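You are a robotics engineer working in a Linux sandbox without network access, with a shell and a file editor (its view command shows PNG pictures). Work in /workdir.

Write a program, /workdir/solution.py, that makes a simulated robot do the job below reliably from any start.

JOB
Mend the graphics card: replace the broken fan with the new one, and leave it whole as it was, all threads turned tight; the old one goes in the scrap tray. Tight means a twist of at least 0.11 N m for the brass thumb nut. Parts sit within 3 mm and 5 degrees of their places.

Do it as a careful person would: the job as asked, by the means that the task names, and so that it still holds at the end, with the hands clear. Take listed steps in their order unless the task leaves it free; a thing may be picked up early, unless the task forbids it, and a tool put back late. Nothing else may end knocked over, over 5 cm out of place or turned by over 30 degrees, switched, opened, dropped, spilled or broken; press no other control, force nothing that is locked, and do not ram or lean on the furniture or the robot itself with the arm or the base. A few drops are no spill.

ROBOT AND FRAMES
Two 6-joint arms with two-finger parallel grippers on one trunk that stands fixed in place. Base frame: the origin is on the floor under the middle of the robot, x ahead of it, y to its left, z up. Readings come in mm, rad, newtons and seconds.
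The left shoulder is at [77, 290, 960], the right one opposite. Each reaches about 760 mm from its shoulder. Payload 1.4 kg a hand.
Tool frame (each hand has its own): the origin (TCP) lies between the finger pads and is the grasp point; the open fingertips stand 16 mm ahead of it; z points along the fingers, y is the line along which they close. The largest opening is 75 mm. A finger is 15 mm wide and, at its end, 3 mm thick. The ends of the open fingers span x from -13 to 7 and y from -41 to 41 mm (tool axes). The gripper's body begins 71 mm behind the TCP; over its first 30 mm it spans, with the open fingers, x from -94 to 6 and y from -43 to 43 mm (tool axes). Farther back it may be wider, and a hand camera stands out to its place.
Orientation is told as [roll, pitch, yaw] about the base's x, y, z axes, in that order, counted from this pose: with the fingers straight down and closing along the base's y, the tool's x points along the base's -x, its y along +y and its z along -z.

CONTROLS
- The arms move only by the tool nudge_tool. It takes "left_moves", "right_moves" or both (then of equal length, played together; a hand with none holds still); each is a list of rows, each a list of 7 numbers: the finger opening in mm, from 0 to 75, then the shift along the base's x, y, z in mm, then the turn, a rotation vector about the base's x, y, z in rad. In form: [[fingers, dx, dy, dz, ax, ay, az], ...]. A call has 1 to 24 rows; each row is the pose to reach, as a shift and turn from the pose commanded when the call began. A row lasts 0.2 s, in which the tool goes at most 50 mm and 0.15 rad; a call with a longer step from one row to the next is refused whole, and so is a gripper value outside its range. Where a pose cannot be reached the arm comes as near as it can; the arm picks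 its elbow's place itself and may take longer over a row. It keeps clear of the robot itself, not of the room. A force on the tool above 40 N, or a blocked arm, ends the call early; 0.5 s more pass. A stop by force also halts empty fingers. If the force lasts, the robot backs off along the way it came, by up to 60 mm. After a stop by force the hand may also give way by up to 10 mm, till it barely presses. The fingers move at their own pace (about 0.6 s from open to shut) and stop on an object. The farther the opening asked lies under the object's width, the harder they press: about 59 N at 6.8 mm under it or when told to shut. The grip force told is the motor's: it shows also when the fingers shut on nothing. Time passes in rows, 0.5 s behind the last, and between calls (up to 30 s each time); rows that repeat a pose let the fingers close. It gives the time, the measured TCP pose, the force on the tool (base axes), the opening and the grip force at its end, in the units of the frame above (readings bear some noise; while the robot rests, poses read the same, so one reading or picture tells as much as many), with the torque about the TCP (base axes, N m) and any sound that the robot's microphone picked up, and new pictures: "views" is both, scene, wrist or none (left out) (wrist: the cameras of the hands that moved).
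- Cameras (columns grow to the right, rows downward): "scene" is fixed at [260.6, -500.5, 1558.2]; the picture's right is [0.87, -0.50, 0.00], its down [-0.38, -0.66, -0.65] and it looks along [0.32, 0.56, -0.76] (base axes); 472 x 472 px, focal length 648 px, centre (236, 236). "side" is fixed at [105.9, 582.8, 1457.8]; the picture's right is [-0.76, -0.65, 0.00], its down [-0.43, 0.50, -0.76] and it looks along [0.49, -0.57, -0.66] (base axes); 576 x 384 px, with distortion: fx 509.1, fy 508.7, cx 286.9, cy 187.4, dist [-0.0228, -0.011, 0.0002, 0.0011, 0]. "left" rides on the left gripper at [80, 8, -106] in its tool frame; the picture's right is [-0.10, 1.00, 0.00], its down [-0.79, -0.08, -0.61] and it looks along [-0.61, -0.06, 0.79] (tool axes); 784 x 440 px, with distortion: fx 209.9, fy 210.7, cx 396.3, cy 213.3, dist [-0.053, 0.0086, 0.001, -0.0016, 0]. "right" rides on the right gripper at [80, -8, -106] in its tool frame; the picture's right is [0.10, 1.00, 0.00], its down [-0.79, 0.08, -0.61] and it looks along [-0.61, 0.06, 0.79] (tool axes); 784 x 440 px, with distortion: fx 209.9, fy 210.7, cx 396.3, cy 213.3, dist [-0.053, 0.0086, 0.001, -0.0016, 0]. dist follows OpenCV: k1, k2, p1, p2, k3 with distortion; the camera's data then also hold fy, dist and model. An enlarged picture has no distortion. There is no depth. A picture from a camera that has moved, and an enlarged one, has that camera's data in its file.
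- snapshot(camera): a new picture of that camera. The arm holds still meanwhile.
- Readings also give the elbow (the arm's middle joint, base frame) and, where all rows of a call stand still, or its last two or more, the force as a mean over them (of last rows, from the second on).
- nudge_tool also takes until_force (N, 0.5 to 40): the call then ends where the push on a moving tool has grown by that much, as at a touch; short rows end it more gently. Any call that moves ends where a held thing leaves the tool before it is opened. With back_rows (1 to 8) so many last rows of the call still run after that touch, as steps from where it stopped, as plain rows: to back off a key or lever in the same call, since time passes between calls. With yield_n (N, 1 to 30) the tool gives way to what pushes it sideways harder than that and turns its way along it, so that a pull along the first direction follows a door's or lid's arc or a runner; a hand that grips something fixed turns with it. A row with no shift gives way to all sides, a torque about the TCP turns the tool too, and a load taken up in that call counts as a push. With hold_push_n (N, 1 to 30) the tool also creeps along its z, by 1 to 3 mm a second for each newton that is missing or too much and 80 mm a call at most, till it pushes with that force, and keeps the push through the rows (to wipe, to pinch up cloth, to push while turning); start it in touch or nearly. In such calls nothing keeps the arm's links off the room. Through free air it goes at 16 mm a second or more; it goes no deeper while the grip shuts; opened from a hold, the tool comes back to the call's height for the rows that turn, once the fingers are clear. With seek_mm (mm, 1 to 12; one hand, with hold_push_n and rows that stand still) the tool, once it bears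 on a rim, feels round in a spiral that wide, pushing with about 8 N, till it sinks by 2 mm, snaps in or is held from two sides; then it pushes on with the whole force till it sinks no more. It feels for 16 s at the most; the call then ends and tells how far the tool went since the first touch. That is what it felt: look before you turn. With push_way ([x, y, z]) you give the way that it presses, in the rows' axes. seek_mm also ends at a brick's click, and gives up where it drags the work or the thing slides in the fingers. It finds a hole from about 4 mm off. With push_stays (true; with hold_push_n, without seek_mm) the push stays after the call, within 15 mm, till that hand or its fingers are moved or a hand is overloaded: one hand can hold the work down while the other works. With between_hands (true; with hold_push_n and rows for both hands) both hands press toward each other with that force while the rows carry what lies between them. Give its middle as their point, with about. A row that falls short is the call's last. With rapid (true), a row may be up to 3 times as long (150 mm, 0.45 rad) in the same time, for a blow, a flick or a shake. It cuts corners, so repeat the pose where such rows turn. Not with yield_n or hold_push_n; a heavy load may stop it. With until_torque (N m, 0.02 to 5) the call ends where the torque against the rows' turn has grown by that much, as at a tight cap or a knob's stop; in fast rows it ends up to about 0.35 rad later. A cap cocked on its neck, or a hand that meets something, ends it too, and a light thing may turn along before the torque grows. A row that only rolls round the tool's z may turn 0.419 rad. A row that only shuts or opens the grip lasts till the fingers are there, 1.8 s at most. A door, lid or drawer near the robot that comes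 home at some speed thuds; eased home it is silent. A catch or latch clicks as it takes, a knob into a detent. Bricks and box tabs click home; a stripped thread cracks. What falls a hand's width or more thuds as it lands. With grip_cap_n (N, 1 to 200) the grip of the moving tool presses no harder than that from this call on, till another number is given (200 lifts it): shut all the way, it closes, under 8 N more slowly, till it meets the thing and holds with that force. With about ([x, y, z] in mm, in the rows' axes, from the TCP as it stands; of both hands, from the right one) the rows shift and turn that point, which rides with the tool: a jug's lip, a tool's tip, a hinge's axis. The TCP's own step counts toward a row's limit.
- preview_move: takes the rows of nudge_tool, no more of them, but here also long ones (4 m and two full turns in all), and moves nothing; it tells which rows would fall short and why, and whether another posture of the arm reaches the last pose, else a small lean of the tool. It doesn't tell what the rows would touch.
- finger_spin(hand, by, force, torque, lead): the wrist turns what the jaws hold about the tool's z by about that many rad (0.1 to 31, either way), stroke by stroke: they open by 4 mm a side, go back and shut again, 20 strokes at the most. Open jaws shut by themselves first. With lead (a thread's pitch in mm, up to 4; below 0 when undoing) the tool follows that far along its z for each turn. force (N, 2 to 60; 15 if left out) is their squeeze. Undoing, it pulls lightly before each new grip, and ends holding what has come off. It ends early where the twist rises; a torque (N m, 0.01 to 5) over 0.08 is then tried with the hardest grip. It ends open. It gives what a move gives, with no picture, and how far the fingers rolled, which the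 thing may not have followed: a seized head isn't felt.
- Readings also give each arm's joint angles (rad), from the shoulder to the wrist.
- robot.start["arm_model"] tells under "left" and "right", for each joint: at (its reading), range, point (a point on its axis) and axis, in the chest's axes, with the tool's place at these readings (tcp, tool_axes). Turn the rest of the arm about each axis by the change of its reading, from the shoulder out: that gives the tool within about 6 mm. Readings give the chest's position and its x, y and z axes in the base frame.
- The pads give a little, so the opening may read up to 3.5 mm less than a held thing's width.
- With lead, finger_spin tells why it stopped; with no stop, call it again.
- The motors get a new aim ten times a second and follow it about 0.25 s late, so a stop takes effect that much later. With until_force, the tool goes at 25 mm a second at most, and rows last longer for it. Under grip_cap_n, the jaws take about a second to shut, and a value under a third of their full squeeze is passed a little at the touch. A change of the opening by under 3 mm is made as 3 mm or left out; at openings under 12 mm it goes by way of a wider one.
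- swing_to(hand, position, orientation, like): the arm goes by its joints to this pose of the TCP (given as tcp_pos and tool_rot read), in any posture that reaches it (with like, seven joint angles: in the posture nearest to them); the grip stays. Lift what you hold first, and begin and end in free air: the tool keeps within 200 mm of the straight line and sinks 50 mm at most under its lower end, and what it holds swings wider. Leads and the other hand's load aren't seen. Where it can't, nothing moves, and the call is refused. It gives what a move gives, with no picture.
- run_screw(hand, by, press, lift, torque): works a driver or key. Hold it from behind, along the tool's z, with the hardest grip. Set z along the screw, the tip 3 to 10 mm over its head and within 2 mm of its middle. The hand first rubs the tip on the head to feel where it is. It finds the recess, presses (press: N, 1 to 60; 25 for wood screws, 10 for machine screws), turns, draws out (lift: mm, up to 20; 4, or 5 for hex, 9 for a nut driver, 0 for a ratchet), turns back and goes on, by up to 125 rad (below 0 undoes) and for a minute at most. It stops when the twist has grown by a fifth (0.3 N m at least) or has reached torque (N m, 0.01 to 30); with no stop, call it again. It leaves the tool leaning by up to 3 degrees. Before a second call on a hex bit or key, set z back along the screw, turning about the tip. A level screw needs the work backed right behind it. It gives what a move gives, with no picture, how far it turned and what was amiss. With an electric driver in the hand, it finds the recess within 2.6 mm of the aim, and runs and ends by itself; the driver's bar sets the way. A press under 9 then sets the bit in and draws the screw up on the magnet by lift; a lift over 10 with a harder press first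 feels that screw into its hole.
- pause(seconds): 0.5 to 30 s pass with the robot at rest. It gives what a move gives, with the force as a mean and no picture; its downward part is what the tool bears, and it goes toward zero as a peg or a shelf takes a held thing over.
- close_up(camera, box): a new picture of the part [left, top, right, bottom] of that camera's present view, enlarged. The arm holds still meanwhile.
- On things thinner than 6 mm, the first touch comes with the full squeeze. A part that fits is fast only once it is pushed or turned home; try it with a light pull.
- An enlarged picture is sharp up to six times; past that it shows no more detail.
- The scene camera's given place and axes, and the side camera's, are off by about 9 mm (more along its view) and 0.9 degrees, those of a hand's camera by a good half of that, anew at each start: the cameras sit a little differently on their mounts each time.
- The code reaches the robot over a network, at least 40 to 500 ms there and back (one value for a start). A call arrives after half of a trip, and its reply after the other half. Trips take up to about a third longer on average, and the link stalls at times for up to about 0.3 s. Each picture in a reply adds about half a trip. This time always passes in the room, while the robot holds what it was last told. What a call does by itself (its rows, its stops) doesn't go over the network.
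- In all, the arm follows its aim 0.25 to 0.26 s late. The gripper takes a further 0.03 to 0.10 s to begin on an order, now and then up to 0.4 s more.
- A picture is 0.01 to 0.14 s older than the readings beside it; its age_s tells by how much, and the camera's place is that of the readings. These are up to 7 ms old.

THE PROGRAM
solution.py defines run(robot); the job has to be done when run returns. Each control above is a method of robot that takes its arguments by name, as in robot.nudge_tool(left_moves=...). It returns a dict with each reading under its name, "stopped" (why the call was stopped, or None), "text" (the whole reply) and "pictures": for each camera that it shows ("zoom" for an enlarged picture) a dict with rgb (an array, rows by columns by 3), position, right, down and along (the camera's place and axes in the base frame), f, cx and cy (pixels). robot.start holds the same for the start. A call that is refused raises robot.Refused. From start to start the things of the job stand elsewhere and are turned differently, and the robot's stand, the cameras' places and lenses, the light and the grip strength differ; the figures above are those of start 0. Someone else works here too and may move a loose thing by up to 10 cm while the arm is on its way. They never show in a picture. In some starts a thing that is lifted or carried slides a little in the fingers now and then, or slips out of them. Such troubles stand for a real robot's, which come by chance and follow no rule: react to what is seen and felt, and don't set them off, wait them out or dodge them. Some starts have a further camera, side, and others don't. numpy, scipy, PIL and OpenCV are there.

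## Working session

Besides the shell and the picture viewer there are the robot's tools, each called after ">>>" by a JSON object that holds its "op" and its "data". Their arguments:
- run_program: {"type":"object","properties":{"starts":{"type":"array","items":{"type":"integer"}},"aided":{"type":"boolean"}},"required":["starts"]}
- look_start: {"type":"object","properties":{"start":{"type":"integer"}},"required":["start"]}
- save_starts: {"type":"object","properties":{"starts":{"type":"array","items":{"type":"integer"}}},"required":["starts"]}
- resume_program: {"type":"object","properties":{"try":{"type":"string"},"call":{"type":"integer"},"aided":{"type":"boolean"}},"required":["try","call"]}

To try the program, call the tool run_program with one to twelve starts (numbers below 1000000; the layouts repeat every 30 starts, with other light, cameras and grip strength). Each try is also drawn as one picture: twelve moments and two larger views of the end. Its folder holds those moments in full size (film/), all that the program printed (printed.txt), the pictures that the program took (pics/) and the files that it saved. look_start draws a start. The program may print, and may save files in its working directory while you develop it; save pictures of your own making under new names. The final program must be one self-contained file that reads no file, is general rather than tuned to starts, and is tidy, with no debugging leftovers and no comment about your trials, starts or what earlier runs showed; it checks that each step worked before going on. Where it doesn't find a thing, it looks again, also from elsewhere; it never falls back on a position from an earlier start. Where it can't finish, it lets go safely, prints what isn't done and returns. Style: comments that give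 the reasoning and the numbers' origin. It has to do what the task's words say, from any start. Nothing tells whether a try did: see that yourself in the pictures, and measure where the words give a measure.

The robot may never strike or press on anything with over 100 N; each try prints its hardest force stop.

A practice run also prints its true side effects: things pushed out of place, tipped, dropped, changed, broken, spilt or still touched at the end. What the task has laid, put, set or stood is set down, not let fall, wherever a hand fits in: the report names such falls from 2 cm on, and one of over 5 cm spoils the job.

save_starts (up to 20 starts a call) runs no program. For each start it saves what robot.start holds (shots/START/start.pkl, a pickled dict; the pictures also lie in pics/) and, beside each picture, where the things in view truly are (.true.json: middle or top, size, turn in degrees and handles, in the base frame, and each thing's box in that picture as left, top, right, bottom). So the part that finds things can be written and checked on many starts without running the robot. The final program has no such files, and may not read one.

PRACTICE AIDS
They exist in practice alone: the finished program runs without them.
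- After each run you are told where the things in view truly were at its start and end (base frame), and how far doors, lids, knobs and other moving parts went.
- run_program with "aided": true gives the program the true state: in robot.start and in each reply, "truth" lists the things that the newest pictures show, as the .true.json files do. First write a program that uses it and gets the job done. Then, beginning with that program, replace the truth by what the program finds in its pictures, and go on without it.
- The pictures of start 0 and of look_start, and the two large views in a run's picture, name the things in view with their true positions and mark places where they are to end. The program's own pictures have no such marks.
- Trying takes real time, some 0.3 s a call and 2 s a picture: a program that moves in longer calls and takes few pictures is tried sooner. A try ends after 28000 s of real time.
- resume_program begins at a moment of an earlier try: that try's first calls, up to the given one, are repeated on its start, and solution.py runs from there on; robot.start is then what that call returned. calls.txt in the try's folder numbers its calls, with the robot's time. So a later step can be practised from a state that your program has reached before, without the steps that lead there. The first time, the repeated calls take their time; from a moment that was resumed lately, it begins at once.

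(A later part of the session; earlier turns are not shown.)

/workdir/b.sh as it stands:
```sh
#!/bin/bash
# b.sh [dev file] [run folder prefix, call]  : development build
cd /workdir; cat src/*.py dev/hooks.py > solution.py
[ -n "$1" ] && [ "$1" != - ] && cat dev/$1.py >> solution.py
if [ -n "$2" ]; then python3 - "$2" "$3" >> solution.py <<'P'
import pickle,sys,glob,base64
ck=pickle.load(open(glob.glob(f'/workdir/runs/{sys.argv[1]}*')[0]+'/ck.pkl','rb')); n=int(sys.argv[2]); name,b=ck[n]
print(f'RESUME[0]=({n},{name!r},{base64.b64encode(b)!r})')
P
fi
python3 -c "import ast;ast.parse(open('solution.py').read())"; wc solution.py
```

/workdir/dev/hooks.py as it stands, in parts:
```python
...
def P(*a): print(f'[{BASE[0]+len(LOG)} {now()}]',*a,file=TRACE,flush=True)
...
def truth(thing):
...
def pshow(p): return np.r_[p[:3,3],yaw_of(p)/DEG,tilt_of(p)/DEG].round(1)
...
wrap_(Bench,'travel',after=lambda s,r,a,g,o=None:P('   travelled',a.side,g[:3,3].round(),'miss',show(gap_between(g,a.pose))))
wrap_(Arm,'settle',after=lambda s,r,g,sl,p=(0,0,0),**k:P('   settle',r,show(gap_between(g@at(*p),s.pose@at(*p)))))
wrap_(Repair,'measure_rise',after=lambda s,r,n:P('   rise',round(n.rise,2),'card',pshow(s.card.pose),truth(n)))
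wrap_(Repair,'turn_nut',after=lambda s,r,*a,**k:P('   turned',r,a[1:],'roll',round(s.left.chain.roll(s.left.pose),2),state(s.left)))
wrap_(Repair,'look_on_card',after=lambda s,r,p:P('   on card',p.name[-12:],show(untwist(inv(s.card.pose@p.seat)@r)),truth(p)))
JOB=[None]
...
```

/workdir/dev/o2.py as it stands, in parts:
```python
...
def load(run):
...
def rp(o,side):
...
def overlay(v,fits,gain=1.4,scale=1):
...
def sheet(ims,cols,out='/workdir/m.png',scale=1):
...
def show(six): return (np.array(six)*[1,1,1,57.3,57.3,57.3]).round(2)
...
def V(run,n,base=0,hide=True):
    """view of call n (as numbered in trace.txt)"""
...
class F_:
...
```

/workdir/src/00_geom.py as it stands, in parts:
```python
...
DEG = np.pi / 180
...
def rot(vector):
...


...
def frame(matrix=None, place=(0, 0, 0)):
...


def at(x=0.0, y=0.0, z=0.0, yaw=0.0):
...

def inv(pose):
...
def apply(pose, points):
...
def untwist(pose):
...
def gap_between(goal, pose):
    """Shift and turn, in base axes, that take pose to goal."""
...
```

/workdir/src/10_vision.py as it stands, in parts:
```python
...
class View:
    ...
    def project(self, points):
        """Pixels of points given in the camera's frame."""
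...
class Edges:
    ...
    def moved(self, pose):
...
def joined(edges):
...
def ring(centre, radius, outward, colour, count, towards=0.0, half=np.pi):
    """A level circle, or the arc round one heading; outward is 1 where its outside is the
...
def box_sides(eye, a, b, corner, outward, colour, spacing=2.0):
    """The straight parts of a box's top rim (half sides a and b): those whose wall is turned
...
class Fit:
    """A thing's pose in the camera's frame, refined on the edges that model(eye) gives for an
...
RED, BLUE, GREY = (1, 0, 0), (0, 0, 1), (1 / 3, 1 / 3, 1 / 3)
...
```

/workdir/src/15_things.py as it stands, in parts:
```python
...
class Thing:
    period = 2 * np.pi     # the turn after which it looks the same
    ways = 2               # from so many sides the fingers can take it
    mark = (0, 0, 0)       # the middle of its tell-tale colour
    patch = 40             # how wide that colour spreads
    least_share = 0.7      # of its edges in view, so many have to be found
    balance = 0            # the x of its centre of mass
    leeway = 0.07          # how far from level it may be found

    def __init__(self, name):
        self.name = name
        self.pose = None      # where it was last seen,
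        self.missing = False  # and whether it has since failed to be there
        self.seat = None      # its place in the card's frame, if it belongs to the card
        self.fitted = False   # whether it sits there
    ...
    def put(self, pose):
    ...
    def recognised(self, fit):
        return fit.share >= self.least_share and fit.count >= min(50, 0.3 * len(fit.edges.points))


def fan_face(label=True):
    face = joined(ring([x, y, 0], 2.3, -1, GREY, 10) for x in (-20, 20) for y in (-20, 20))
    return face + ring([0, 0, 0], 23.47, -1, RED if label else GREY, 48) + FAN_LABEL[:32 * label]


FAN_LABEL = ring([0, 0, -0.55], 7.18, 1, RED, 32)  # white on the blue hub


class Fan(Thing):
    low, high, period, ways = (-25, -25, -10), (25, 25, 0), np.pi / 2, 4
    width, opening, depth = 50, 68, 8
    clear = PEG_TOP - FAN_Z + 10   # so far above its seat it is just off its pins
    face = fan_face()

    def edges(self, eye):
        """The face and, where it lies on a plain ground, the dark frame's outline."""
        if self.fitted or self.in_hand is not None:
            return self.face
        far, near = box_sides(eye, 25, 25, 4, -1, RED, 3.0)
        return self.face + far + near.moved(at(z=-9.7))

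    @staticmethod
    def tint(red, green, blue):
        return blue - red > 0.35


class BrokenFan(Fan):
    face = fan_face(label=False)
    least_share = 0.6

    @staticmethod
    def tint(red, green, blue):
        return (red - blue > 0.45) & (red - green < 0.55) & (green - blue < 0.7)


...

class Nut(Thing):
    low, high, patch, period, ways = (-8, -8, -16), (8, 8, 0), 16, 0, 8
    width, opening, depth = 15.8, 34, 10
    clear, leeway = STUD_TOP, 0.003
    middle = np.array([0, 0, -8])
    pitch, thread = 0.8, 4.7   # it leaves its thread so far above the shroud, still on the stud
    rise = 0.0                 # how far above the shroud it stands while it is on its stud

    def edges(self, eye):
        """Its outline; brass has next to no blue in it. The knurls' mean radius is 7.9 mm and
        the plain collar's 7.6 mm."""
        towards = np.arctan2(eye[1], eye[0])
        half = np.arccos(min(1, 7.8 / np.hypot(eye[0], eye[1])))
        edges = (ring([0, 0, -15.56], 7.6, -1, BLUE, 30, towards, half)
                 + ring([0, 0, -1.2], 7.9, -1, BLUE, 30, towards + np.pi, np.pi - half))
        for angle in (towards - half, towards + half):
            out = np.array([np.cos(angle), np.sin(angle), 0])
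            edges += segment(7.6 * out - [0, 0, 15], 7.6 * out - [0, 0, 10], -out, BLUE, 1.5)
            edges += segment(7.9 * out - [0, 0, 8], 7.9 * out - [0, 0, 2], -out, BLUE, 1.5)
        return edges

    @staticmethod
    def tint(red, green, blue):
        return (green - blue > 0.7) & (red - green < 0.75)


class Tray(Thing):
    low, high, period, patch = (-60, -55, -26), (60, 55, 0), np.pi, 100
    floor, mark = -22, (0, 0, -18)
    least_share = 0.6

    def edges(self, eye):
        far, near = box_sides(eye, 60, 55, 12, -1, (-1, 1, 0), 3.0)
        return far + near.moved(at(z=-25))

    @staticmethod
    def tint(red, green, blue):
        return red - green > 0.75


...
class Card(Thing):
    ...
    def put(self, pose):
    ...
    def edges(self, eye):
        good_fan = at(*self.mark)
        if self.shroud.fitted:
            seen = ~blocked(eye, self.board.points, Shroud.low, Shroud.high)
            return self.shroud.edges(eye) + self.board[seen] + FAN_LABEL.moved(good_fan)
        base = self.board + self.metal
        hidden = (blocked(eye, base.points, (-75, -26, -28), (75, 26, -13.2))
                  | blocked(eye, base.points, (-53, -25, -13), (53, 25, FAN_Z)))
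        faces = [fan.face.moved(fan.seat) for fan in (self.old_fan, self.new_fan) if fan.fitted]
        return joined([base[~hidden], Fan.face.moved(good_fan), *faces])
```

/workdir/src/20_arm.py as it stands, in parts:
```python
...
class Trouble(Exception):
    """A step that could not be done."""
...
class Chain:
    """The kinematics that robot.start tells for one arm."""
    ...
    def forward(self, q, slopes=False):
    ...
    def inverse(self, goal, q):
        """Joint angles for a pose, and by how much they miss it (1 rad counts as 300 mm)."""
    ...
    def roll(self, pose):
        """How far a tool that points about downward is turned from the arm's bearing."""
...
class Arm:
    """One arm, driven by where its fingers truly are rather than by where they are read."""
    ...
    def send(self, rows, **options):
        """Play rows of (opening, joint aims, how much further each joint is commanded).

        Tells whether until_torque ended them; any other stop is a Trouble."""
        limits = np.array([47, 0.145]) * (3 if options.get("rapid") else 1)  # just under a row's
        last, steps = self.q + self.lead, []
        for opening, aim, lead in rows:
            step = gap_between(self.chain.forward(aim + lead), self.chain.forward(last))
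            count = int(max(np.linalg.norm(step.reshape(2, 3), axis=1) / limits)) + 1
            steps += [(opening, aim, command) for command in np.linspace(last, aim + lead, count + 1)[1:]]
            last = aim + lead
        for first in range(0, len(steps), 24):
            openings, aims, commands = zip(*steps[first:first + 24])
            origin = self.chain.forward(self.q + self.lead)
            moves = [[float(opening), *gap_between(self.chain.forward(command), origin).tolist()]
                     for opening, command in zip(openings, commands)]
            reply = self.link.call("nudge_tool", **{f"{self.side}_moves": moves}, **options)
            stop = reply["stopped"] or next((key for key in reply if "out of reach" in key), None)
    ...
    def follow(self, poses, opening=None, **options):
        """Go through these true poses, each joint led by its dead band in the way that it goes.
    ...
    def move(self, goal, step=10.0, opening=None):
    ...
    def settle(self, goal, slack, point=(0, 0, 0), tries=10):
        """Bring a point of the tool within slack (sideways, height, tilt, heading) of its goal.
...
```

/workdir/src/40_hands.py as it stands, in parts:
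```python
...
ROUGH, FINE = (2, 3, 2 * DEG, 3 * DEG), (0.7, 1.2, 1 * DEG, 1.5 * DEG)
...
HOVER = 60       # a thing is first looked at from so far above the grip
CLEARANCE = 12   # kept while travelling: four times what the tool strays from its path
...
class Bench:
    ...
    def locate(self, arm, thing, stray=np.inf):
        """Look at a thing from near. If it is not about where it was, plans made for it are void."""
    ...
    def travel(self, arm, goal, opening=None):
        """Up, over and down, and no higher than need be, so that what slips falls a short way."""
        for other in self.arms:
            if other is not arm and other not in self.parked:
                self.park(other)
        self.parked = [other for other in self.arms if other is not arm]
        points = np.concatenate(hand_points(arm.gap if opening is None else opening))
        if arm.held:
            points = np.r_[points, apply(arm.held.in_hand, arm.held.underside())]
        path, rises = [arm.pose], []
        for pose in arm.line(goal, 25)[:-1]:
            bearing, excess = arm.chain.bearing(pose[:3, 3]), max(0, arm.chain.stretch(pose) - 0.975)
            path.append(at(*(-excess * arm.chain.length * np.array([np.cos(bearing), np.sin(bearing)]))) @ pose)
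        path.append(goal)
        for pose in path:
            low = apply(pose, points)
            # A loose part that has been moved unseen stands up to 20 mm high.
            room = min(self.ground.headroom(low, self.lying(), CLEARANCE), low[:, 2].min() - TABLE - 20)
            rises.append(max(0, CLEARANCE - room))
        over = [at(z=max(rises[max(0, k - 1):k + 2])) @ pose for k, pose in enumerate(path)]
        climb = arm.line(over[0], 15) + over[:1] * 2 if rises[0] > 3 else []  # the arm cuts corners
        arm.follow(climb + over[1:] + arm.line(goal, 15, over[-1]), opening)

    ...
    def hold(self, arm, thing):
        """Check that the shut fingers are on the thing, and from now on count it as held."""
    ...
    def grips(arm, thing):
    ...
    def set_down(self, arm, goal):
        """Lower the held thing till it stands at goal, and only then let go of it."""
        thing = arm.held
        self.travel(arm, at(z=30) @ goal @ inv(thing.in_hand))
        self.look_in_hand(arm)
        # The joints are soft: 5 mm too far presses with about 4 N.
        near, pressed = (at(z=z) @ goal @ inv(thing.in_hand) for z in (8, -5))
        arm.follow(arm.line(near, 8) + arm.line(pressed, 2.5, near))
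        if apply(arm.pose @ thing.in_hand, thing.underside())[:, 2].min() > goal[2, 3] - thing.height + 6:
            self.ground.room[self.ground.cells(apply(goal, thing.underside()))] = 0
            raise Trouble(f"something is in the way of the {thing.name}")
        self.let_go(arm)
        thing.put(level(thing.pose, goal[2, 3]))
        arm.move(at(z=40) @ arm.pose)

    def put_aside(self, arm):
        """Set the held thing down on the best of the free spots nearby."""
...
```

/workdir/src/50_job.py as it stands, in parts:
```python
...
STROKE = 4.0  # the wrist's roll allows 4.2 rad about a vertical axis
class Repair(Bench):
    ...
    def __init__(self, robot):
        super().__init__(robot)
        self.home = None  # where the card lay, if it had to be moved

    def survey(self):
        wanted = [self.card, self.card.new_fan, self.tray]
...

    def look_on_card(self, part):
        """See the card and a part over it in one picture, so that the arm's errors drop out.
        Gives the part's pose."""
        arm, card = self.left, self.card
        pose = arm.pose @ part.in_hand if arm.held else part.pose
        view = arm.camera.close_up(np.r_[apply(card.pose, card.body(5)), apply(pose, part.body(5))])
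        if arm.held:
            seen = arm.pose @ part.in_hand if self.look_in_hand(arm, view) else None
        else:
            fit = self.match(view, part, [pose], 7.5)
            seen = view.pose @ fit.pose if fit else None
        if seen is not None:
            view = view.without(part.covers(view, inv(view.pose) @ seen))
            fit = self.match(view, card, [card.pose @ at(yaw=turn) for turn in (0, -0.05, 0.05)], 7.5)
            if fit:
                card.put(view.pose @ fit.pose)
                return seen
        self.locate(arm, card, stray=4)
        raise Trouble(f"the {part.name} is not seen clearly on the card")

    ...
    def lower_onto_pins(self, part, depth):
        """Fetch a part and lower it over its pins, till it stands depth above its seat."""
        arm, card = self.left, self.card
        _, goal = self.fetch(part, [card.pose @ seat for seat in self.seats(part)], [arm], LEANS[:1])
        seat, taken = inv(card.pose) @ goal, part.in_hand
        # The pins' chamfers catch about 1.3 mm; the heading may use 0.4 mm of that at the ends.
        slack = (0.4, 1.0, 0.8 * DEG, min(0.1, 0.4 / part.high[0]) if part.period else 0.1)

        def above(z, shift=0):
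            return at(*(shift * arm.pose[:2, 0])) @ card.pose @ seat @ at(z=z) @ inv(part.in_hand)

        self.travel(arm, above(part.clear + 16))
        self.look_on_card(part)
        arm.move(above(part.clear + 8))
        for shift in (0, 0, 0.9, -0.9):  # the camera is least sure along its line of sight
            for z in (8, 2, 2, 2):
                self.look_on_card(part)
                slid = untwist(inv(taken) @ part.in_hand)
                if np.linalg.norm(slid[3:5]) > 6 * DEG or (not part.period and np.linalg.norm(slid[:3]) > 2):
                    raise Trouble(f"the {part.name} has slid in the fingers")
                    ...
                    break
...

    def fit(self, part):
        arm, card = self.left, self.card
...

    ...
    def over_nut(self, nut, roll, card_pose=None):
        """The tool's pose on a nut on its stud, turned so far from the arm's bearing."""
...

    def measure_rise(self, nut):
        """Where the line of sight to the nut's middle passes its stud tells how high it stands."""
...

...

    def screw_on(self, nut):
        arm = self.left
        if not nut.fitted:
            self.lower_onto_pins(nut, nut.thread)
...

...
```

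```bash
cd /workdir && cat >> dev/o2.py <<'E'
def moves(run,side='left'):
    L=load(run); n=int(run.split('start')[1]); st=pickle.load(open(f"/workdir/shots/{n%30}/start.pkl",'rb'))
    ch=Chain(st['arm_model'][side],st['chest position']); out=[]
    rq=lambda o:ch.inverse(rp(o,side),np.array(o[side+'_joint angles'])[Chain.JOINTS])[0]
    o0=st if n<30 else None
    first=True
    for i,(n_,k,o) in enumerate(L):
        if n_!='nudge_tool' or side+'_moves' not in k: continue
        if o0 is None: return ch,None
        if first: C=rp(o0,side); q=c=rq(o0); first=False
        r=k[side+'_moves'][-1]; C=frame(rot(r[4:])@C[:3,:3],C[:3,3]+r[1:4]); q1=rq(o)
        if o['stopped']: C=rp(o,side)
        c1=ch.inverse(C,q1)[0]; out.append(dict(i=i+1,n=len(k[side+'_moves']),q0=q,q1=q1,c0=c,c1=c1,o=o,k=k)); q,c=q1,c1
    return ch,out
E
cat > /tmp/a.py <<'E'
exec(open('/workdir/dev/o2.py').read())
for run in ['017_start9','017_start14','017_start10']:
    ch,M=moves(run); print(run)
    for single in (True,False):
      S=[m for m in M if (m['n']==1)==single and m['o']['left_finger_gap']>20 and not 55<m['o']['left_finger_gap']<60]
      dq=np.degrees([m['q1']-m['q0'] for m in S]); ld=np.degrees([m['c1']-m['q1'] for m in S])
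      if not single:
          continue
      for j in range(6):
        s=''
        for sg in (1,-1):
            for lo,hi in((.12,.45),(.45,9)):
                k=(sg*dq[:,j]>lo)&(sg*dq[:,j]<=hi); s+=f' | {k.sum():2d} {ld[k,j].mean() if k.any() else 0:5.2f}~{ld[k,j].std() if k.any() else 0:.2f}'
        print(' joint',j,s,'  model',np.degrees([Arm.BIAS[j]+Arm.DEAD_BAND[j],Arm.BIAS[j]-Arm.DEAD_BAND[j]]))
E
python3 /tmp/a.py
```

```text
017_start9
 joint 0  | 20 -0.07~0.02 |  3  0.27~0.08 |  4 -0.28~0.29 |  1 -0.20~0.00   model [ 0.4  -0.24]
 joint 1  | 14  0.66~0.69 |  7  1.00~0.10 | 18 -1.42~0.60 | 17 -1.51~0.18   model [ 1.14 -1.34]
 joint 2  | 10  0.17~0.57 |  4  0.39~0.57 |  8 -0.01~0.37 |  3 -0.32~0.66   model [ 0.62 -0.7 ]
 joint 3  | 17  0.08~0.53 | 24  0.48~0.22 | 22 -0.65~0.50 | 15 -0.79~0.26   model [ 0.64 -0.56]
 joint 4  | 25  0.68~0.38 | 10  0.67~0.06 | 16 -0.71~0.26 | 21 -0.75~0.10   model [ 0.74 -0.7 ]
 joint 5  | 24  0.42~0.48 | 19  0.73~0.15 | 27 -0.66~0.36 | 17 -0.81~0.14   model [ 0.78 -0.74]
017_start14
 joint 0  |  7  0.11~0.31 |  3  0.46~0.09 |  0  0.00~0.00 |  0  0.00~0.00   model [ 0.4  -0.24]
 joint 1  |  5  1.24~0.12 |  2  0.96~0.09 | 13 -1.10~0.35 | 10 -0.99~0.17   model [ 1.14 -1.34]
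 joint 2  |  6 -0.06~0.28 |  2  0.26~0.10 |  4 -0.58~0.43 |  0  0.00~0.00   model [ 0.62 -0.7 ]
 joint 3  |  4  0.59~0.40 |  8  0.79~0.26 | 11 -0.34~0.38 |  5 -0.61~0.47   model [ 0.64 -0.56]
 joint 4  |  4  0.83~0.15 |  4  0.85~0.11 | 11 -0.35~0.42 | 15 -0.72~0.10   model [ 0.74 -0.7 ]
 joint 5  | 13  0.78~0.43 | 10  0.88~0.20 |  5 -0.48~0.37 | 10 -0.70~0.22   model [ 0.78 -0.74]
017_start10
 joint 0  | 20 -0.06~0.11 |  1  0.38~0.00 |  2 -0.49~0.01 |  0  0.00~0.00   model [ 0.4  -0.24]
 joint 1  | 10  1.32~0.20 |  0  0.00~0.00 | 12 -1.58~0.16 |  7 -1.46~0.21   model [ 1.14 -1.34]
 joint 2  |  5  0.05~0.49 |  4  0.58~0.32 |  5  0.14~0.03 |  0  0.00~0.00   model [ 0.62 -0.7 ]
 joint 3  | 11  0.13~0.46 | 10  0.51~0.16 |  5 -0.17~0.44 |  8 -0.59~0.22   model [ 0.64 -0.56]
 joint 4  |  9  0.59~0.40 |  8  0.67~0.07 | 10 -0.72~0.10 | 14 -0.71~0.14   model [ 0.74 -0.7 ]
 joint 5  |  5  0.59~0.42 |  9  0.73~0.10 |  7 -0.82~0.20 |  9 -0.78~0.10   model [ 0.78 -0.74]
```

```bash
cd /workdir && cat > /tmp/a.py <<'E'
exec(open('/workdir/dev/o2.py').read())
def data(run):
    L=load(run); n=int(run.split('start')[1]); st=pickle.load(open(f"/workdir/shots/{n%30}/start.pkl",'rb'))
    ch=Chain(st['arm_model']['left'],st['chest position'])
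    rq=lambda o:ch.inverse(rp(o,'left'),np.array(o['left_joint angles'])[Chain.JOINTS])[0]
    ev=[]; 
    for i,(n_,k,o) in enumerate(L):
        if n_=='nudge_tool' and 'left_moves' in k: ev.append(('m',rq(o),len(k['left_moves']),i+1))
        if k.get('camera')=='left':
            for f in k.get('fits',[]):
                if f['name']=='card' and f['agreed'].sum()>200 and f['agreed'].sum()>.85*f['shown'].sum(): ev.append(('v',k['X']@f['pose']@at(28,0,0),i+1))
    return ch,ev
for run in ['017_start9','017_start10','017_start14']:
    ch,ev=data(run)
    def pairs(p):
        play=np.zeros(6); q=None; last=None; out=[]; nrows=0
        for e in ev:
            if e[0]=='m':
                if q is not None: play=np.clip(play+e[1]-q,-p,p)
                q=e[1]; nrows=max(nrows,e[2])
            else:
                T=ch.forward(q-play)@e[1]
                if last is not None and 0<nrows<=1: out.append(gap_between(T,last)/[.3,.3,.3,.2*DEG,.2*DEG,.12*DEG])
                last=T; nrows=0
        return np.array(out)
    print(run,len(pairs(np.zeros(6))))
    if len(pairs(np.zeros(6)))<4: continue
    for nm,p in (('none',np.zeros(6)),('model',Arm.PLAY),('half',Arm.PLAY/2)):
        print(nm,np.sqrt((pairs(p)**2).mean(0))*[.3,.3,.3,.2,.2,.12])
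    s=least_squares(lambda x:pairs(abs(x)*DEG).ravel(),[.1,.03,.05,.1,.1,.1],loss='soft_l1',diff_step=.05)
    print('fit',abs(s.x).round(2),np.sqrt((pairs(abs(s.x)*DEG)**2).mean(0))*[.3,.3,.3,.2,.2,.12])
E
python3 /tmp/a.py; awk '/CHECKPOINT fit the new/{f=1} f' runs/017_start10/trace.txt | grep -v "  saw\|settle 0" | cut -c1-150 | head -60
```

```text
017_start9 6
none [0.55 0.91 0.31 0.1  0.2  0.1 ]
model [0.41 0.98 0.34 0.25 0.16 0.26]
half [0.44 0.46 0.22 0.11 0.13 0.19]
fit [0.16 0.03 0.08 0.06 0.01 0.  ] [0.21 0.18 0.25 0.05 0.15 0.06]
017_start10 0
017_start14 1
[203 437.9] CHECKPOINT fit the new fan
[203 437.9]   pick right new fan lean 0 roll -0.46 stretch 0.738 strain 1
[204 442.7]    travelled right [ 361. -103.  818.] miss [ 3.2 -0.1 -0.   0.3 -0.6  0. ]
[205 442.7]      fit new fan span 7.5 n 6/176 0.03 FAIL [-5.8 -5.8  1.   1.5 -0.2 -8.9] 0.1s
[206 442.7]      fit new fan span 33 n 26/176 0.15 FAIL [ 51.1  -1.  -47.9   3.1   1.   15.9] 0.4s
[208 442.7]      fit new fan span 20.0 n 176/176 1.00  [ 28.4   2.3 -32.2  -0.6  -0.7  13. ] 0.3s
[208 442.7]   scan right new fan True [431.2 -84.6 750.   20.7   0. ] truth@208 [434, -75, 745, 23, 0]
[208 442.7] TROUBLE the new fan is not where it was
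[209 447.6]   pick right new fan lean 0 roll -0.16 stretch 0.88 strain 0
[210 450.8]    travelled right [431. -85. 818.] miss [ 1.   2.8 -0.   0.2 -0.2 -0.3]
[211 450.8]      fit new fan span 7.5 n 147/176 0.84  [-0.4  1.6 -3.2 -0.2  0.  -0.2] 0.1s
[213 453.2]      fit new fan span 7.5 n 135/176 0.77  [-1.3  0.8 -0.9 -0.2 -0.1  0.2] 0.1s
[214 454.4]    settle 1 [-0.6  0.2 -0.5  0.2 -0.1  0.3]
[216 456.4]      fit new fan span 7.5 n 126/176 0.72  [ 1.1  0.2  0.2  0.  -0.1 -0.1] 0.1s
[218 458.4]    settle 2 [ 0.6  0.1  0.   0.2  0.1 -0.1]
[220 463.2]   picked [424.3 -86.  770.1  21.6   1. ] F [1.0, 0.2, -3.6] T [0.05, -0.02, 0.01] gap 49.1 lead [ 0.2 -2.  -0.4  0.1  0.3 -0. ]
[220 463.2]   set_down right new fan [355. -50. 750.   0.   0.]
[221 465.9]    travelled right [354. -50. 788.] miss [ 4.8 -1.   6.4  0.3 -0.7 -0.2]
[222 465.9]      fit new fan span 4.5 n 71/111 0.64 FAIL [ 0.3  0.1  0.3 -0.3 -1.  -0. ] 0.0s
[222 465.9]      fit new fan span 15 n 72/111 0.65 FAIL [-0.4  0.   1.4  0.3  0.1  0.1] 0.1s
[223 469.0]   let_go [356.6 -49.6 748.3   0.2   0.3] F [-1.2, -0.1, 4.8] T [-0.01, 0.09, -0.06] gap 49.1 lead [-0.3  1.5  1.  -1.3  0.6 -0.5]
[225 472.5]   pick left new fan lean 0 roll 0.87 stretch 0.908 strain 3
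[226 477.6]    travelled right [ 270. -360.  950.] miss [ 1.5 -0.2 -2.3  0.1  0.2  0. ]
[227 483.5]    travelled left [357. -50. 818.] miss [ 2.8  3.2 -0.5  0.  -0.4  0.1]
[228 483.5]      fit new fan span 7.5 n 137/176 0.78  [ 9.2  0.4  2.5 -0.6 -0.1  1.2] 0.1s
[230 485.8]      fit new fan span 7.5 n 130/176 0.74  [-0.8  0.8 -0.5  0.1  0.2 -0. ] 0.1s
[232 488.2]      fit new fan span 7.5 n 135/176 0.77  [ 0.4 -0.5 -0.   0.1 -0.   0.4] 0.1s
[233 489.3]    settle 1 [-0.3  0.1 -0.6  0.3  0.3  0.1]
[235 494.1]   picked [361.7 -47.3 770.2   1.5   0.9] F [0.6, 0.0, -3.8] T [-0.01, -0.08, 0.01] gap 49.1 lead [ 0.1 -2.  -0.6  0.3  0.  -0.3]
[236 498.8]    travelled left [419. 123. 800.] miss [-0.7 -0.8  2.  -0.3  0.1  0. ]
[237 498.8]      fit new fan span 4.5 n 59/107 0.55 FAIL [-0.3 -0.2  1.4  0.6  0.4 -0. ] 0.0s
[237 498.8]      fit new fan span 15 n 61/109 0.56 FAIL [ 0.  -0.2  1.2  3.1 -4.3 -0.4] 0.1s
[238 498.8]      fit card span 7.5 n 201/204 0.99  [ 4.3  1.  -0.9 -0.1 -0.9  2.5] 0.1s
[238 498.8] TROUBLE the card has moved
[239 501.9]   set_down left new fan [355.  -50.  750.    2.2   0. ]
[240 506.6]    travelled left [355. -50. 788.] miss [ 2.2  0.5  1.4 -0.2 -0.2  0.2]
[241 506.6]      fit new fan span 4.5 n 61/112 0.54 FAIL [-0.1 -0.2  1.4 -0.3 -0.3 -0.7] 0.0s
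[241 506.6]      fit new fan span 15 n 62/111 0.56 FAIL [-0.1 -0.2  1.4 -0.4 -0.3 -0.7] 0.1s
[242 509.8]   let_go [356.3 -51.  749.8   2.6   0.5] F [0.6, -0.8, 5.1] T [0.16, 0.11, -0.05] gap 49.1 lead [-0.4  1.9  0.4 -0.7  0.6  0.4]
[244 513.3]   pick left new fan lean 0 roll 0.91 stretch 0.907 strain 3
[245 515.4]    travelled left [356. -51. 818.] miss [ 1.6 -0.1 -2.4  0.  -0.3  0. ]
[246 515.4]      fit new fan span 7.5 n 139/176 0.79  [ 0.8 -1.2  2.2 -0.6 -0.1 -0.2] 0.1s
[248 517.8]      fit new fan span 7.5 n 128/176 0.73  [-0.8  0.2 -1.1  0.2  0.2  0.1] 0.1s
[249 519.0]    settle 1 [ 1.7 -1.8  1.4 -0.1 -0.4  0.1]
[251 520.8]      fit new fan span 7.5 n 133/176 0.76  [-0.5  0.2 -0.1  0.   0.1 -0.3] 0.1s
[254 523.8]    settle 3 [ 0.4 -0.1 -0.1  0.2 -0.1 -0. ]
[256 528.5]   picked [353.  -48.7 769.8   2.2   1. ] F [0.6, 0.6, -4.6] T [-0.02, 0.0, -0.01] gap 49.1 lead [ 0.1 -2.1 -0.6  0.1  0.2  0.2]
[257 533.2]    travelled left [421. 120. 800.] miss [ 1.7 -0.3  2.7  0.2 -0.2 -0. ]
[258 533.2]      fit new fan span 4.5 n 57/109 0.52 FAIL [-0.1 -0.2  0.8  0.6  0.3  0.2] 0.0s
[258 533.2]      fit new fan span 15 n 57/109 0.52 FAIL [-0.1 -0.2  0.9  0.5  0.4  0.2] 0.1s
[259 533.2]      fit card span 7.5 n 198/199 0.99  [-1.7  0.4 -0.4  0.1  0.5  0.3] 0.1s
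[259 533.2] TROUBLE the new fan is not seen clearly on the card
[260 536.3]   set_down left new fan [ 370.   -50.   750.  -115.3    0. ]
[261 539.8]    travelled left [370. -50. 788.] miss [ 3.5 -0.8  4.4 -0.4 -0.2  0.4]
[262 539.8]      fit new fan span 4.5 n 86/111 0.77  [-0.1 -0.2  0.9  0.2  0.2  0.2] 0.0s
[263 542.9]   let_go [ 370.7  -51.9  750.4 -115.6    0.5] F [-1.2, -0.5, 4.6] T [0.07, -0.07, 0.05] gap 49.1 lead [-0.4  1.8  0.8 -1.2 -0.5 -0.5]
[265 546.4]   pick left new fan lean 0 roll -1.17 stretch 0.911 strain 5
[266 548.6]    travelled left [371. -52. 818.] miss [ 1.7 -0.1 -0.9 -0.2  0.  -0.2]
[267 548.6]      fit new fan span 7.5 n 159/176 0.90  [ 1.1  0.7  2.1  0.5 -0.6 -0.5] 0.1s
[269 550.8]      fit new fan span 7.5 n 162/176 0.92  [-0.8 -0.6 -1.2 -0.1  0.1  0.3] 0.1s
```

```bash
cd /workdir && cat > /tmp/a.py <<'E'
exec(open('/workdir/dev/o2.py').read())
ims=[]
for run,n in (('017_start10',258),('017_start10',241),('017_start14',212),('017_start9',292),('017_start35',107),('017_start14',108)):
    v=V(run,n); f=v.k['fits'][0]; sp=v.project(apply(f['pose'],f['edges'])); c=(sp.min(0)+sp.max(0))/2; r=(sp.max(0)-sp.min(0)).max()*.75
    s=560/(2*r); im=overlay(v,[F_(f)],1.6,s).crop(tuple(int(x*s) for x in (*(c-r),*(c+r)))); ims.append(im); print(v.rgb.shape,r)
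sheet(ims,3)
E
python3 /tmp/a.py
```

```text
(443, 784, 3) 91.77682122599882
(443, 784, 3) 209.57296104086691
(443, 784, 3) 85.4685119029317
(443, 784, 3) 78.50105559961179
(443, 784, 3) 35.21230493638703
(443, 784, 3) 42.76339493755017
```

View /workdir/m.png

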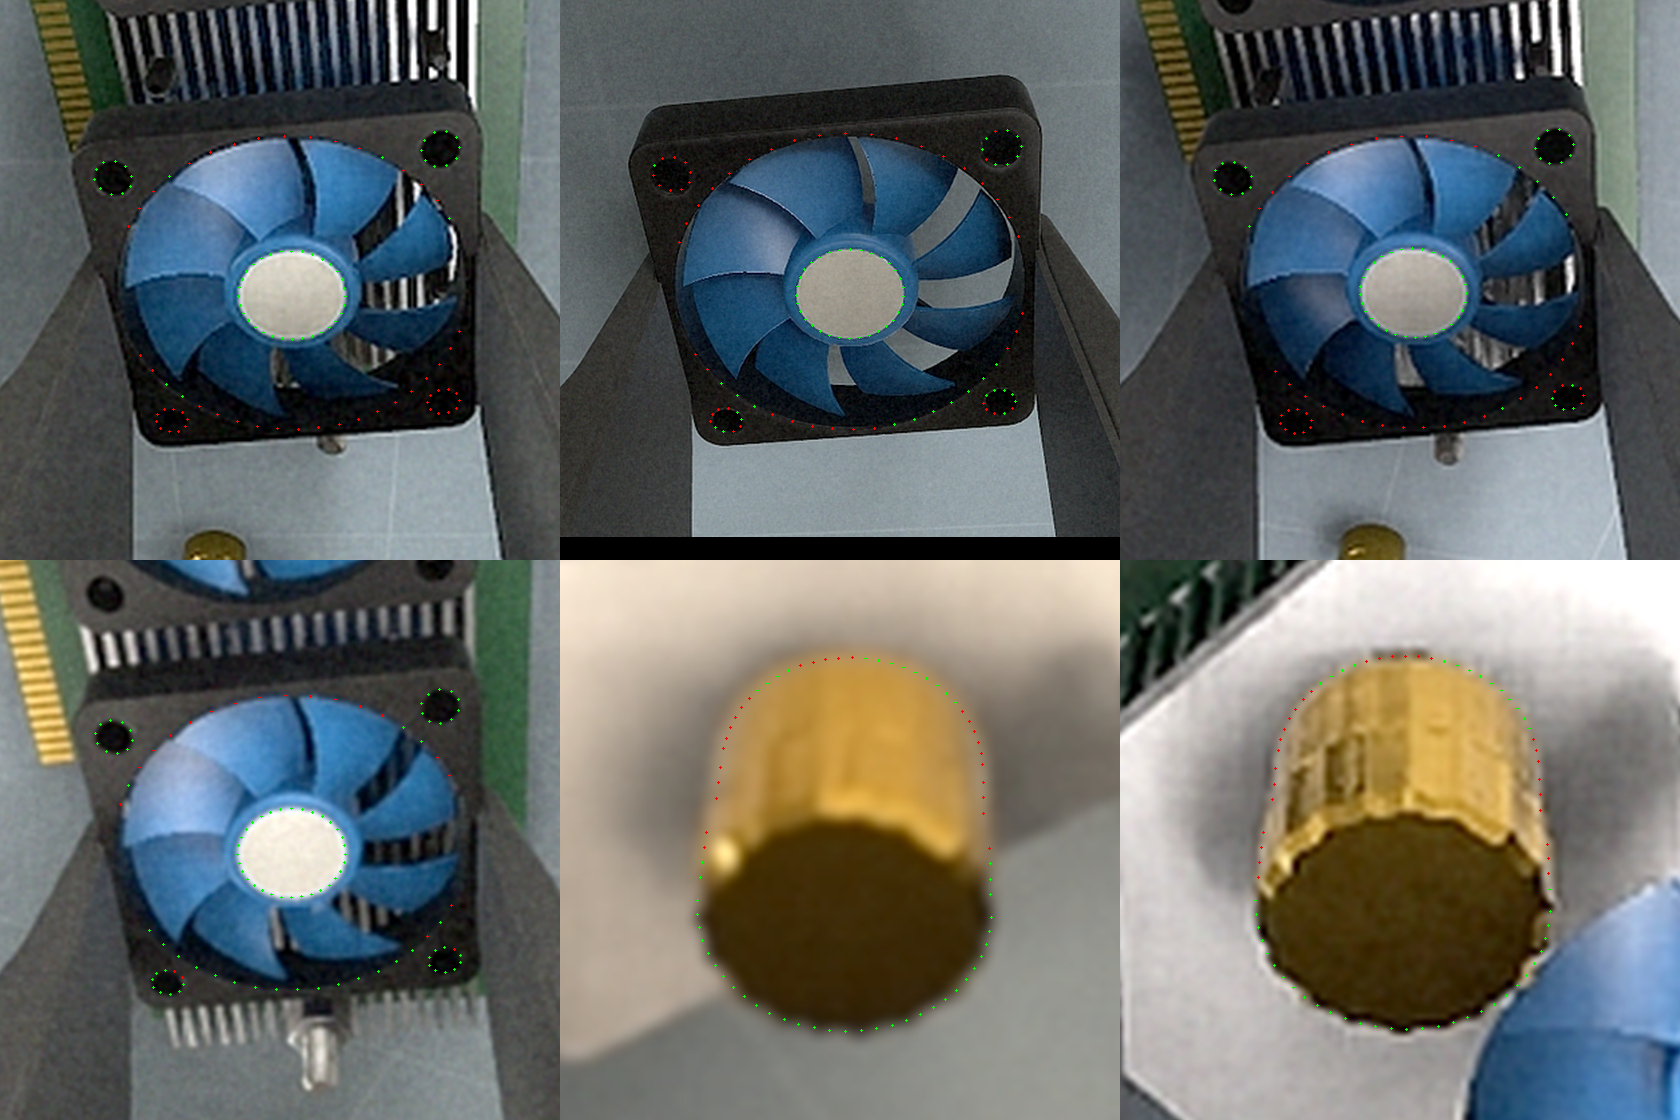

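```bash
cd /workdir && python3 - <<'E'
import re
def sub(f,a,b):
    s=open(f).read(); assert s.count(a)==1,(f,a,s.count(a)); open(f,'w').write(s.replace(a,b))
T='src/15_things.py'
sub(T,"    least_share = 0.7      # of its edges in view, so many have to be found\n","")
sub(T,"""        return fit.share >= self.least_share and fit.count >= min(50, 0.3 * len(fit.edges.points))


def fan_face(label=True):
    face = joined(ring([x, y, 0], 2.3, -1, GREY, 10) for x in (-20, 20) for y in (-20, 20))
    return face + ring([0, 0, 0], 23.47, -1, RED if label else GREY, 48) + FAN_LABEL[:32 * label]


FAN_LABEL = ring([0, 0, -0.55], 7.18, 1, RED, 32)  # white on the blue hub
""","""        \"\"\"A true fit loses up to 40 % of its edges in shadow; a false one finds about a third.\"\"\"
        return fit.share >= 0.55 and fit.count >= min(50, 0.3 * len(fit.edges.points))
""")
sub(T,"""    face = fan_face()

    def edges(self, eye):
        \"\"\"The face and, where it lies on a plain ground, the dark frame's outline.\"\"\"
        if self.fitted or self.in_hand is not None:
            return self.face
        far, near = box_sides(eye, 25, 25, 4, -1, RED, 3.0)
        return self.face + far + near.moved(at(z=-9.7))
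""","""    holes = joined(ring([x, y, 0], 2.3, -1, GREY, 10) for x in (-20, 20) for y in (-20, 20))
    label = ring([0, 0, -0.55], 7.18, 1, RED, 32)  # white on the blue hub
    blades, wall = ring([0, 0, 0], 23.47, 1, BLUE, 48), ring([0, 0, 0], 23.47, -1, RED, 24)

    def face(self, eye):
        \"\"\"Behind the bore's near rim the eye sees bright blades, under the far one a dark wall.\"\"\"
        near = np.sum((eye - self.blades.points) * self.blades.darker, 1) > 0.3 * eye[2]
        far = np.sum((eye - self.wall.points) * self.wall.darker, 1) > 0
        return self.holes + self.label + self.blades[near] + self.wall[far]

    def edges(self, eye):
        \"\"\"The face, and as much of the dark frame's outline as has a light ground behind it.\"\"\"
        if self.fitted:
            return self.face(eye)
        far, near = box_sides(eye, 25, 25, 4, -1, RED, 3.0)
        if self.in_hand is not None:
            return self.face(eye) + far
        return self.face(eye) + far + near.moved(at(z=-9.7))
""")
sub(T,"""    face = fan_face(label=False)
    least_share = 0.6
""","""    label = Fan.label[:0]  # its own is beige on beige
    blades, wall = ring([0, 0, 0], 23.47, 1, RED, 48), ring([0, 0, 0], 23.47, -1, GREY, 48)
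""")
sub(T,"""    floor, mark = -22, (0, 0, -18)
    least_share = 0.6
""","""    floor, mark = -22, (0, 0, -18)
""")
sub(T,"""        \"\"\"Its outline; brass has next to no blue in it. The knurls' mean radius is 7.9 mm and
        the plain collar's 7.6 mm.\"\"\"
""","""        \"\"\"Its outline: bright or dark, brass has less blue and more red in it than its ground.
        The knurls' mean radius is 7.9 mm and the plain collar's 7.6 mm.\"\"\"
        ground = (-0.6, 0, 1)
""")
s=open(T).read(); a=s.index('class Nut'); b=s.index('class Tray'); s=s[:a]+s[a:b].replace('BLUE','ground')+s[b:]; open(T,'w').write(s)
sub(T,"FAN_LABEL.moved(good_fan)","Fan.label.moved(good_fan)")
sub(T,"""        faces = [fan.face.moved(fan.seat) for fan in (self.old_fan, self.new_fan) if fan.fitted]
        return joined([base[~hidden], Fan.face.moved(good_fan), *faces])""",
"""        fans = [(self.new_fan, good_fan)] + [(fan, fan.seat) for fan in (self.old_fan, self.new_fan) if fan.fitted]
        return base[~hidden] + joined(fan.face(eye - seat[:3, 3]).moved(seat) for fan, seat in fans)""")
A='src/20_arm.py'
sub(A,"""            count = int(max(np.linalg.norm(step.reshape(2, 3), axis=1) / limits)) + 1
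""","""            # Near full stretch a fast elbow outruns the shoulder, and the hand dips.
            count = int(max(*np.linalg.norm(step.reshape(2, 3), axis=1) / limits, abs(aim + lead - last)[2] / 0.1)) + 1
""")
H='src/40_hands.py'
sub(H,"""            rises.append(max(0, CLEARANCE - room))""","""            rises.append(max(0, (1 if arm.held else 3) * CLEARANCE - room))""")
sub(H,"""        arm.move(at(z=40) @ arm.pose)

    def put_aside""","""        arm.move(at(z=HOVER - 10) @ arm.pose)

    def put_aside""")
J='src/50_job.py'
s=open(J).read(); a=s.index("        # The pins' chamfers catch"); b=s.index("    def fit(self, part)")
s=s[:a]+'''        # The pins' chamfers catch about 1.3 mm; the heading may use 0.5 mm of that at the ends.
        slack = np.array([0.6, 1.5, 1.5 * DEG, 0.5 / part.high[0] if part.period else 0.1])

        def above(z, shift=0):
            return at(*(shift * arm.pose[:2, 0])) @ card.pose @ seat @ at(z=z) @ inv(part.in_hand)

        self.travel(arm, above(part.clear + 16))
        self.look_on_card(part)
        arm.move(above(part.clear + 6))
        for shift in (0, 0, 0.8, -0.8, 0):  # the camera is least sure along its line of sight
            for _ in range(8):
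                self.look_on_card(part)
                slid = untwist(inv(taken) @ part.in_hand)
                if np.linalg.norm(slid[3:5]) > 6 * DEG or (not part.period and np.linalg.norm(slid[:3]) > 2):
                    raise Trouble(f"the {part.name} has slid in the fingers")
                if not arm.settle(above(part.clear + 2.5, shift), slack, apply(part.in_hand, (0, 0, -part.height)), 2):
                    break
            # Straight down from where it is, so that the joints that swing sideways stay stuck.
            arm.move(at(z=above(depth - 4)[2, 3] - arm.pose[2, 3]) @ arm.pose, 1.2)
            if (inv(card.pose @ seat) @ arm.pose @ part.in_hand)[2, 3] < depth + 2:
                return
            arm.move(at(z=4) @ arm.pose, 2)
        raise Trouble(f"the {part.name} does not go onto its pins")

'''+s[b:]
a=s.index("    def measure_rise"); b=s.index("    def screw_on")
s=s[:a]+'''    def measure_rise(self, nut, lift=0):
        """Where the line of sight to the nut's middle passes its stud tells how high it stands."""
        seen = self.look_on_card(nut, self.card.pose @ nut.seat @ at(z=nut.rise + lift))
        to_seat = inv(self.card.pose @ nut.seat @ at(*nut.middle))
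        eye, middle = apply(to_seat, [self.left.camera.pose[:3, 3], apply(seen, nut.middle)])
        ray = middle - eye
        return eye[2] - ray[2] * (eye[:2] @ ray[:2]) / (ray[:2] @ ray[:2])

    def begin_stroke(self, nut, roll):
        """Bring the open fingers round the nut at this roll, and see how high the nut stands."""
        arm, goal = self.left, self.over_nut(nut, roll)
        if np.linalg.norm(gap_between(goal, arm.pose)[:3]) < 12:
            # The fingertips are only 6 mm over the shroud, so they swing back 5 mm higher.
            rolls = np.linspace(arm.chain.roll(arm.pose), roll, 13)
            back = [at(z=5) @ self.over_nut(nut, r) for r in rolls]
            arm.follow(back + [at(z=2) @ goal, goal], nut.opening, rapid=True)
            rise = self.measure_rise(nut)
            # A stroke ends some mm off its start and drags the card; the next one aims against that.
            dragged = (self.over_nut(nut, roll) - goal)[:2, 3]
            self.counter_drag = np.clip(self.counter_drag - 0.7 * dragged, -4, 4)
            nut.rise = (nut.rise + rise) / 2
        else:
            self.travel(arm, at(z=30) @ goal, nut.opening)
            self.locate(arm, self.card)
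            arm.settle(at(z=30) @ self.over_nut(nut, roll), ROUGH)
            arm.move(self.over_nut(nut, roll), 5)
            nut.rise = self.measure_rise(nut)
        arm.settle(self.over_nut(nut, roll), (1.2, 1.5, 1.5 * DEG, 3 * DEG))

    def turn_nut(self, nut, angle, pace, press=0.0, **options):
        """Shut the fingers and turn about the stud, following the thread; pace is rad a row."""
        arm, stud = self.left, self.card.pose @ nut.seat
        climb, grasp = angle * nut.pitch / (2 * np.pi), inv(stud) @ arm.pose
        shares = np.linspace(0, 1, int(abs(angle) / pace) + 2)[1:]
        poses = [at(*(s * self.counter_drag)) @ stud @ at(z=s * climb - press, yaw=s * angle) @ grasp for s in shares]
        stopped = arm.follow(poses, 0, rapid=pace > 0.14, **options)
        if not self.grips(arm, nut):
            raise Trouble(f"the fingers are not on the {nut.name}")
        nut.rise = np.clip(nut.rise + climb, 0, nut.thread)
        return stopped

    def unscrew(self, nut):
        arm, self.counter_drag = self.left, np.zeros(2)
        for _ in range(16):  # the thread takes ten strokes of 0.5 mm
            self.begin_stroke(nut, -STROKE / 2)
            last = nut.rise > nut.thread - 0.4
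            self.turn_nut(nut, STROKE, 0.23)
            if last:
                # Lift it less than off the stud's tip, and see whether the card comes along.
                held = arm.pose
                arm.move(at(z=3.5) @ held, 1.5)
                rise = self.measure_rise(nut, arm.pose[2, 3] - held[2, 3])
                if rise > nut.thread + 1.2:
                    nut.put(self.card.pose @ nut.seat @ at(z=rise))
                    self.hold(arm, nut)
                    arm.move(at(z=12) @ arm.pose, 3)
                    return
                arm.move(held, 2)
        raise Trouble(f"the {nut.name} does not come off")

'''+s[b:]
s=s.replace("""    def screw_on(self, nut):
        arm = self.left
""","""    def screw_on(self, nut):
        arm, self.counter_drag = self.left, np.zeros(2)
""")
s=s.replace("""        self.home = None  # where the card lay, if it had to be moved
""","""        self.home = None  # where the card lay, if it had to be moved
        self.counter_drag = np.zeros(2)
""")
s=s.replace("""    def look_on_card(self, part):""","""    def look_on_card(self, part, pose=None):""").replace("""        pose = arm.pose @ part.in_hand if arm.held else part.pose
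""","""        if pose is None:
            pose = arm.pose @ part.in_hand if arm.held else card.pose @ part.seat
""")
open(J,'w').write(s)
D='dev/hooks.py'
sub(D,"after=lambda s,r,n:P('   rise',round(n.rise,2),'card',pshow(s.card.pose),truth(n))","after=lambda s,r,n,*a:P('   rise',round(r,2),'pred',round(n.rise,2),'stud',(s.card.pose@n.seat)[:2,3].round(1),'yaw',pshow(s.card.pose)[3:],'cd',s.counter_drag.round(1),truth(n))")
sub(D,"after=lambda s,r,p:P('   on card',p.name[-12:],show(untwist(inv(s.card.pose@p.seat)@r)),truth(p))","after=lambda s,r,p,q=None:q is None and P('   on card',p.name[-12:],show(untwist(inv(s.card.pose@p.seat)@r)),truth(p))")
sub(D,"after=lambda s,r,g,sl,p=(0,0,0),**k:","after=lambda s,r,g,sl,p=(0,0,0),*a,**k:")
E
cat > /tmp/a.py <<'E'
exec(open('/workdir/dev/o2.py').read())
import collections
card=Card(); th={t.name:t for t in [card,Tray('scrap tray'),*card.parts]}
st=collections.defaultdict(list)
for run in ['017_start9','017_start10','017_start14','017_start35']:
    L=load(run)
    for i,(n,k,o) in enumerate(L):
        for f in k.get('fits',[])[:1]:
            old=f['agreed'].sum()/max(1,f['shown'].sum())
            t=th[f['name']]
            if old<.45 or f['name'] in('card','scrap tray','shroud'): continue
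            v=V(run,i+1)
            for p,x in zip(card.parts,f['fitted']): p.fitted=x
            t.in_hand=np.eye(4) if abs(k['gap']-t.width)<3 else None
            g=Fit(v,t.edges,f['pose'],(7,7,7,t.leeway,t.leeway,.1),(3,2,2))
            st[(f['name'][:9],t.in_hand is not None,t.fitted)].append((old,g.share,g.count,*abs(show(untwist(inv(f['pose'])@g.pose)))))
for k,a in st.items(): a=np.array(a); print(k,len(a),'old',np.percentile(a[:,0],[0,10,50]),'new',np.percentile(a[:,1],[0,10,50]),'n',a[:,2].min(),'shift',np.median(a[:,3:],0))
E
python3 /tmp/a.py
```

```text
('new fan', False, False) 56 old [0.68 0.72 0.81] new [0.71 0.76 0.84] n 110.0 shift [0.01 0.   0.03 0.07 0.04 0.02]
('thumb nut', False, True) 77 old [0.61 0.7  0.82] new [0.76 0.81 0.93] n 56.0 shift [0.17 0.21 0.4  0.02 0.01 0.15]
('thumb nut', True, False) 6 old [0.8  0.82 0.85] new [0.81 0.82 0.84] n 34.0 shift [0.07 0.01 0.11 0.04 0.   0.  ]
('broken fa', True, False) 3 old [0.71 0.71 0.72] new [0.6  0.64 0.76] n 58.0 shift [0.79 0.07 0.37 0.12 0.21 0.33]
('broken fa', False, False) 3 old [0.69 0.7  0.72] new [0.7  0.71 0.77] n 94.0 shift [0.09 0.   0.01 0.02 0.08 0.03]
('new fan', True, False) 34 old [0.52 0.56 0.65] new [0.65 0.73 0.77] n 73.0 shift [0.08 0.03 0.17 0.18 0.29 0.13]
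('new fan', False, True) 1 old [0.85 0.85 0.85] new [0.98 0.98 0.98] n 95.0 shift [0.07 0.1  0.32 0.28 0.22 0.03]
```

```bash
cd /workdir && ./b.sh t1
```

```text
 1688 10159 83332 solution.py
```

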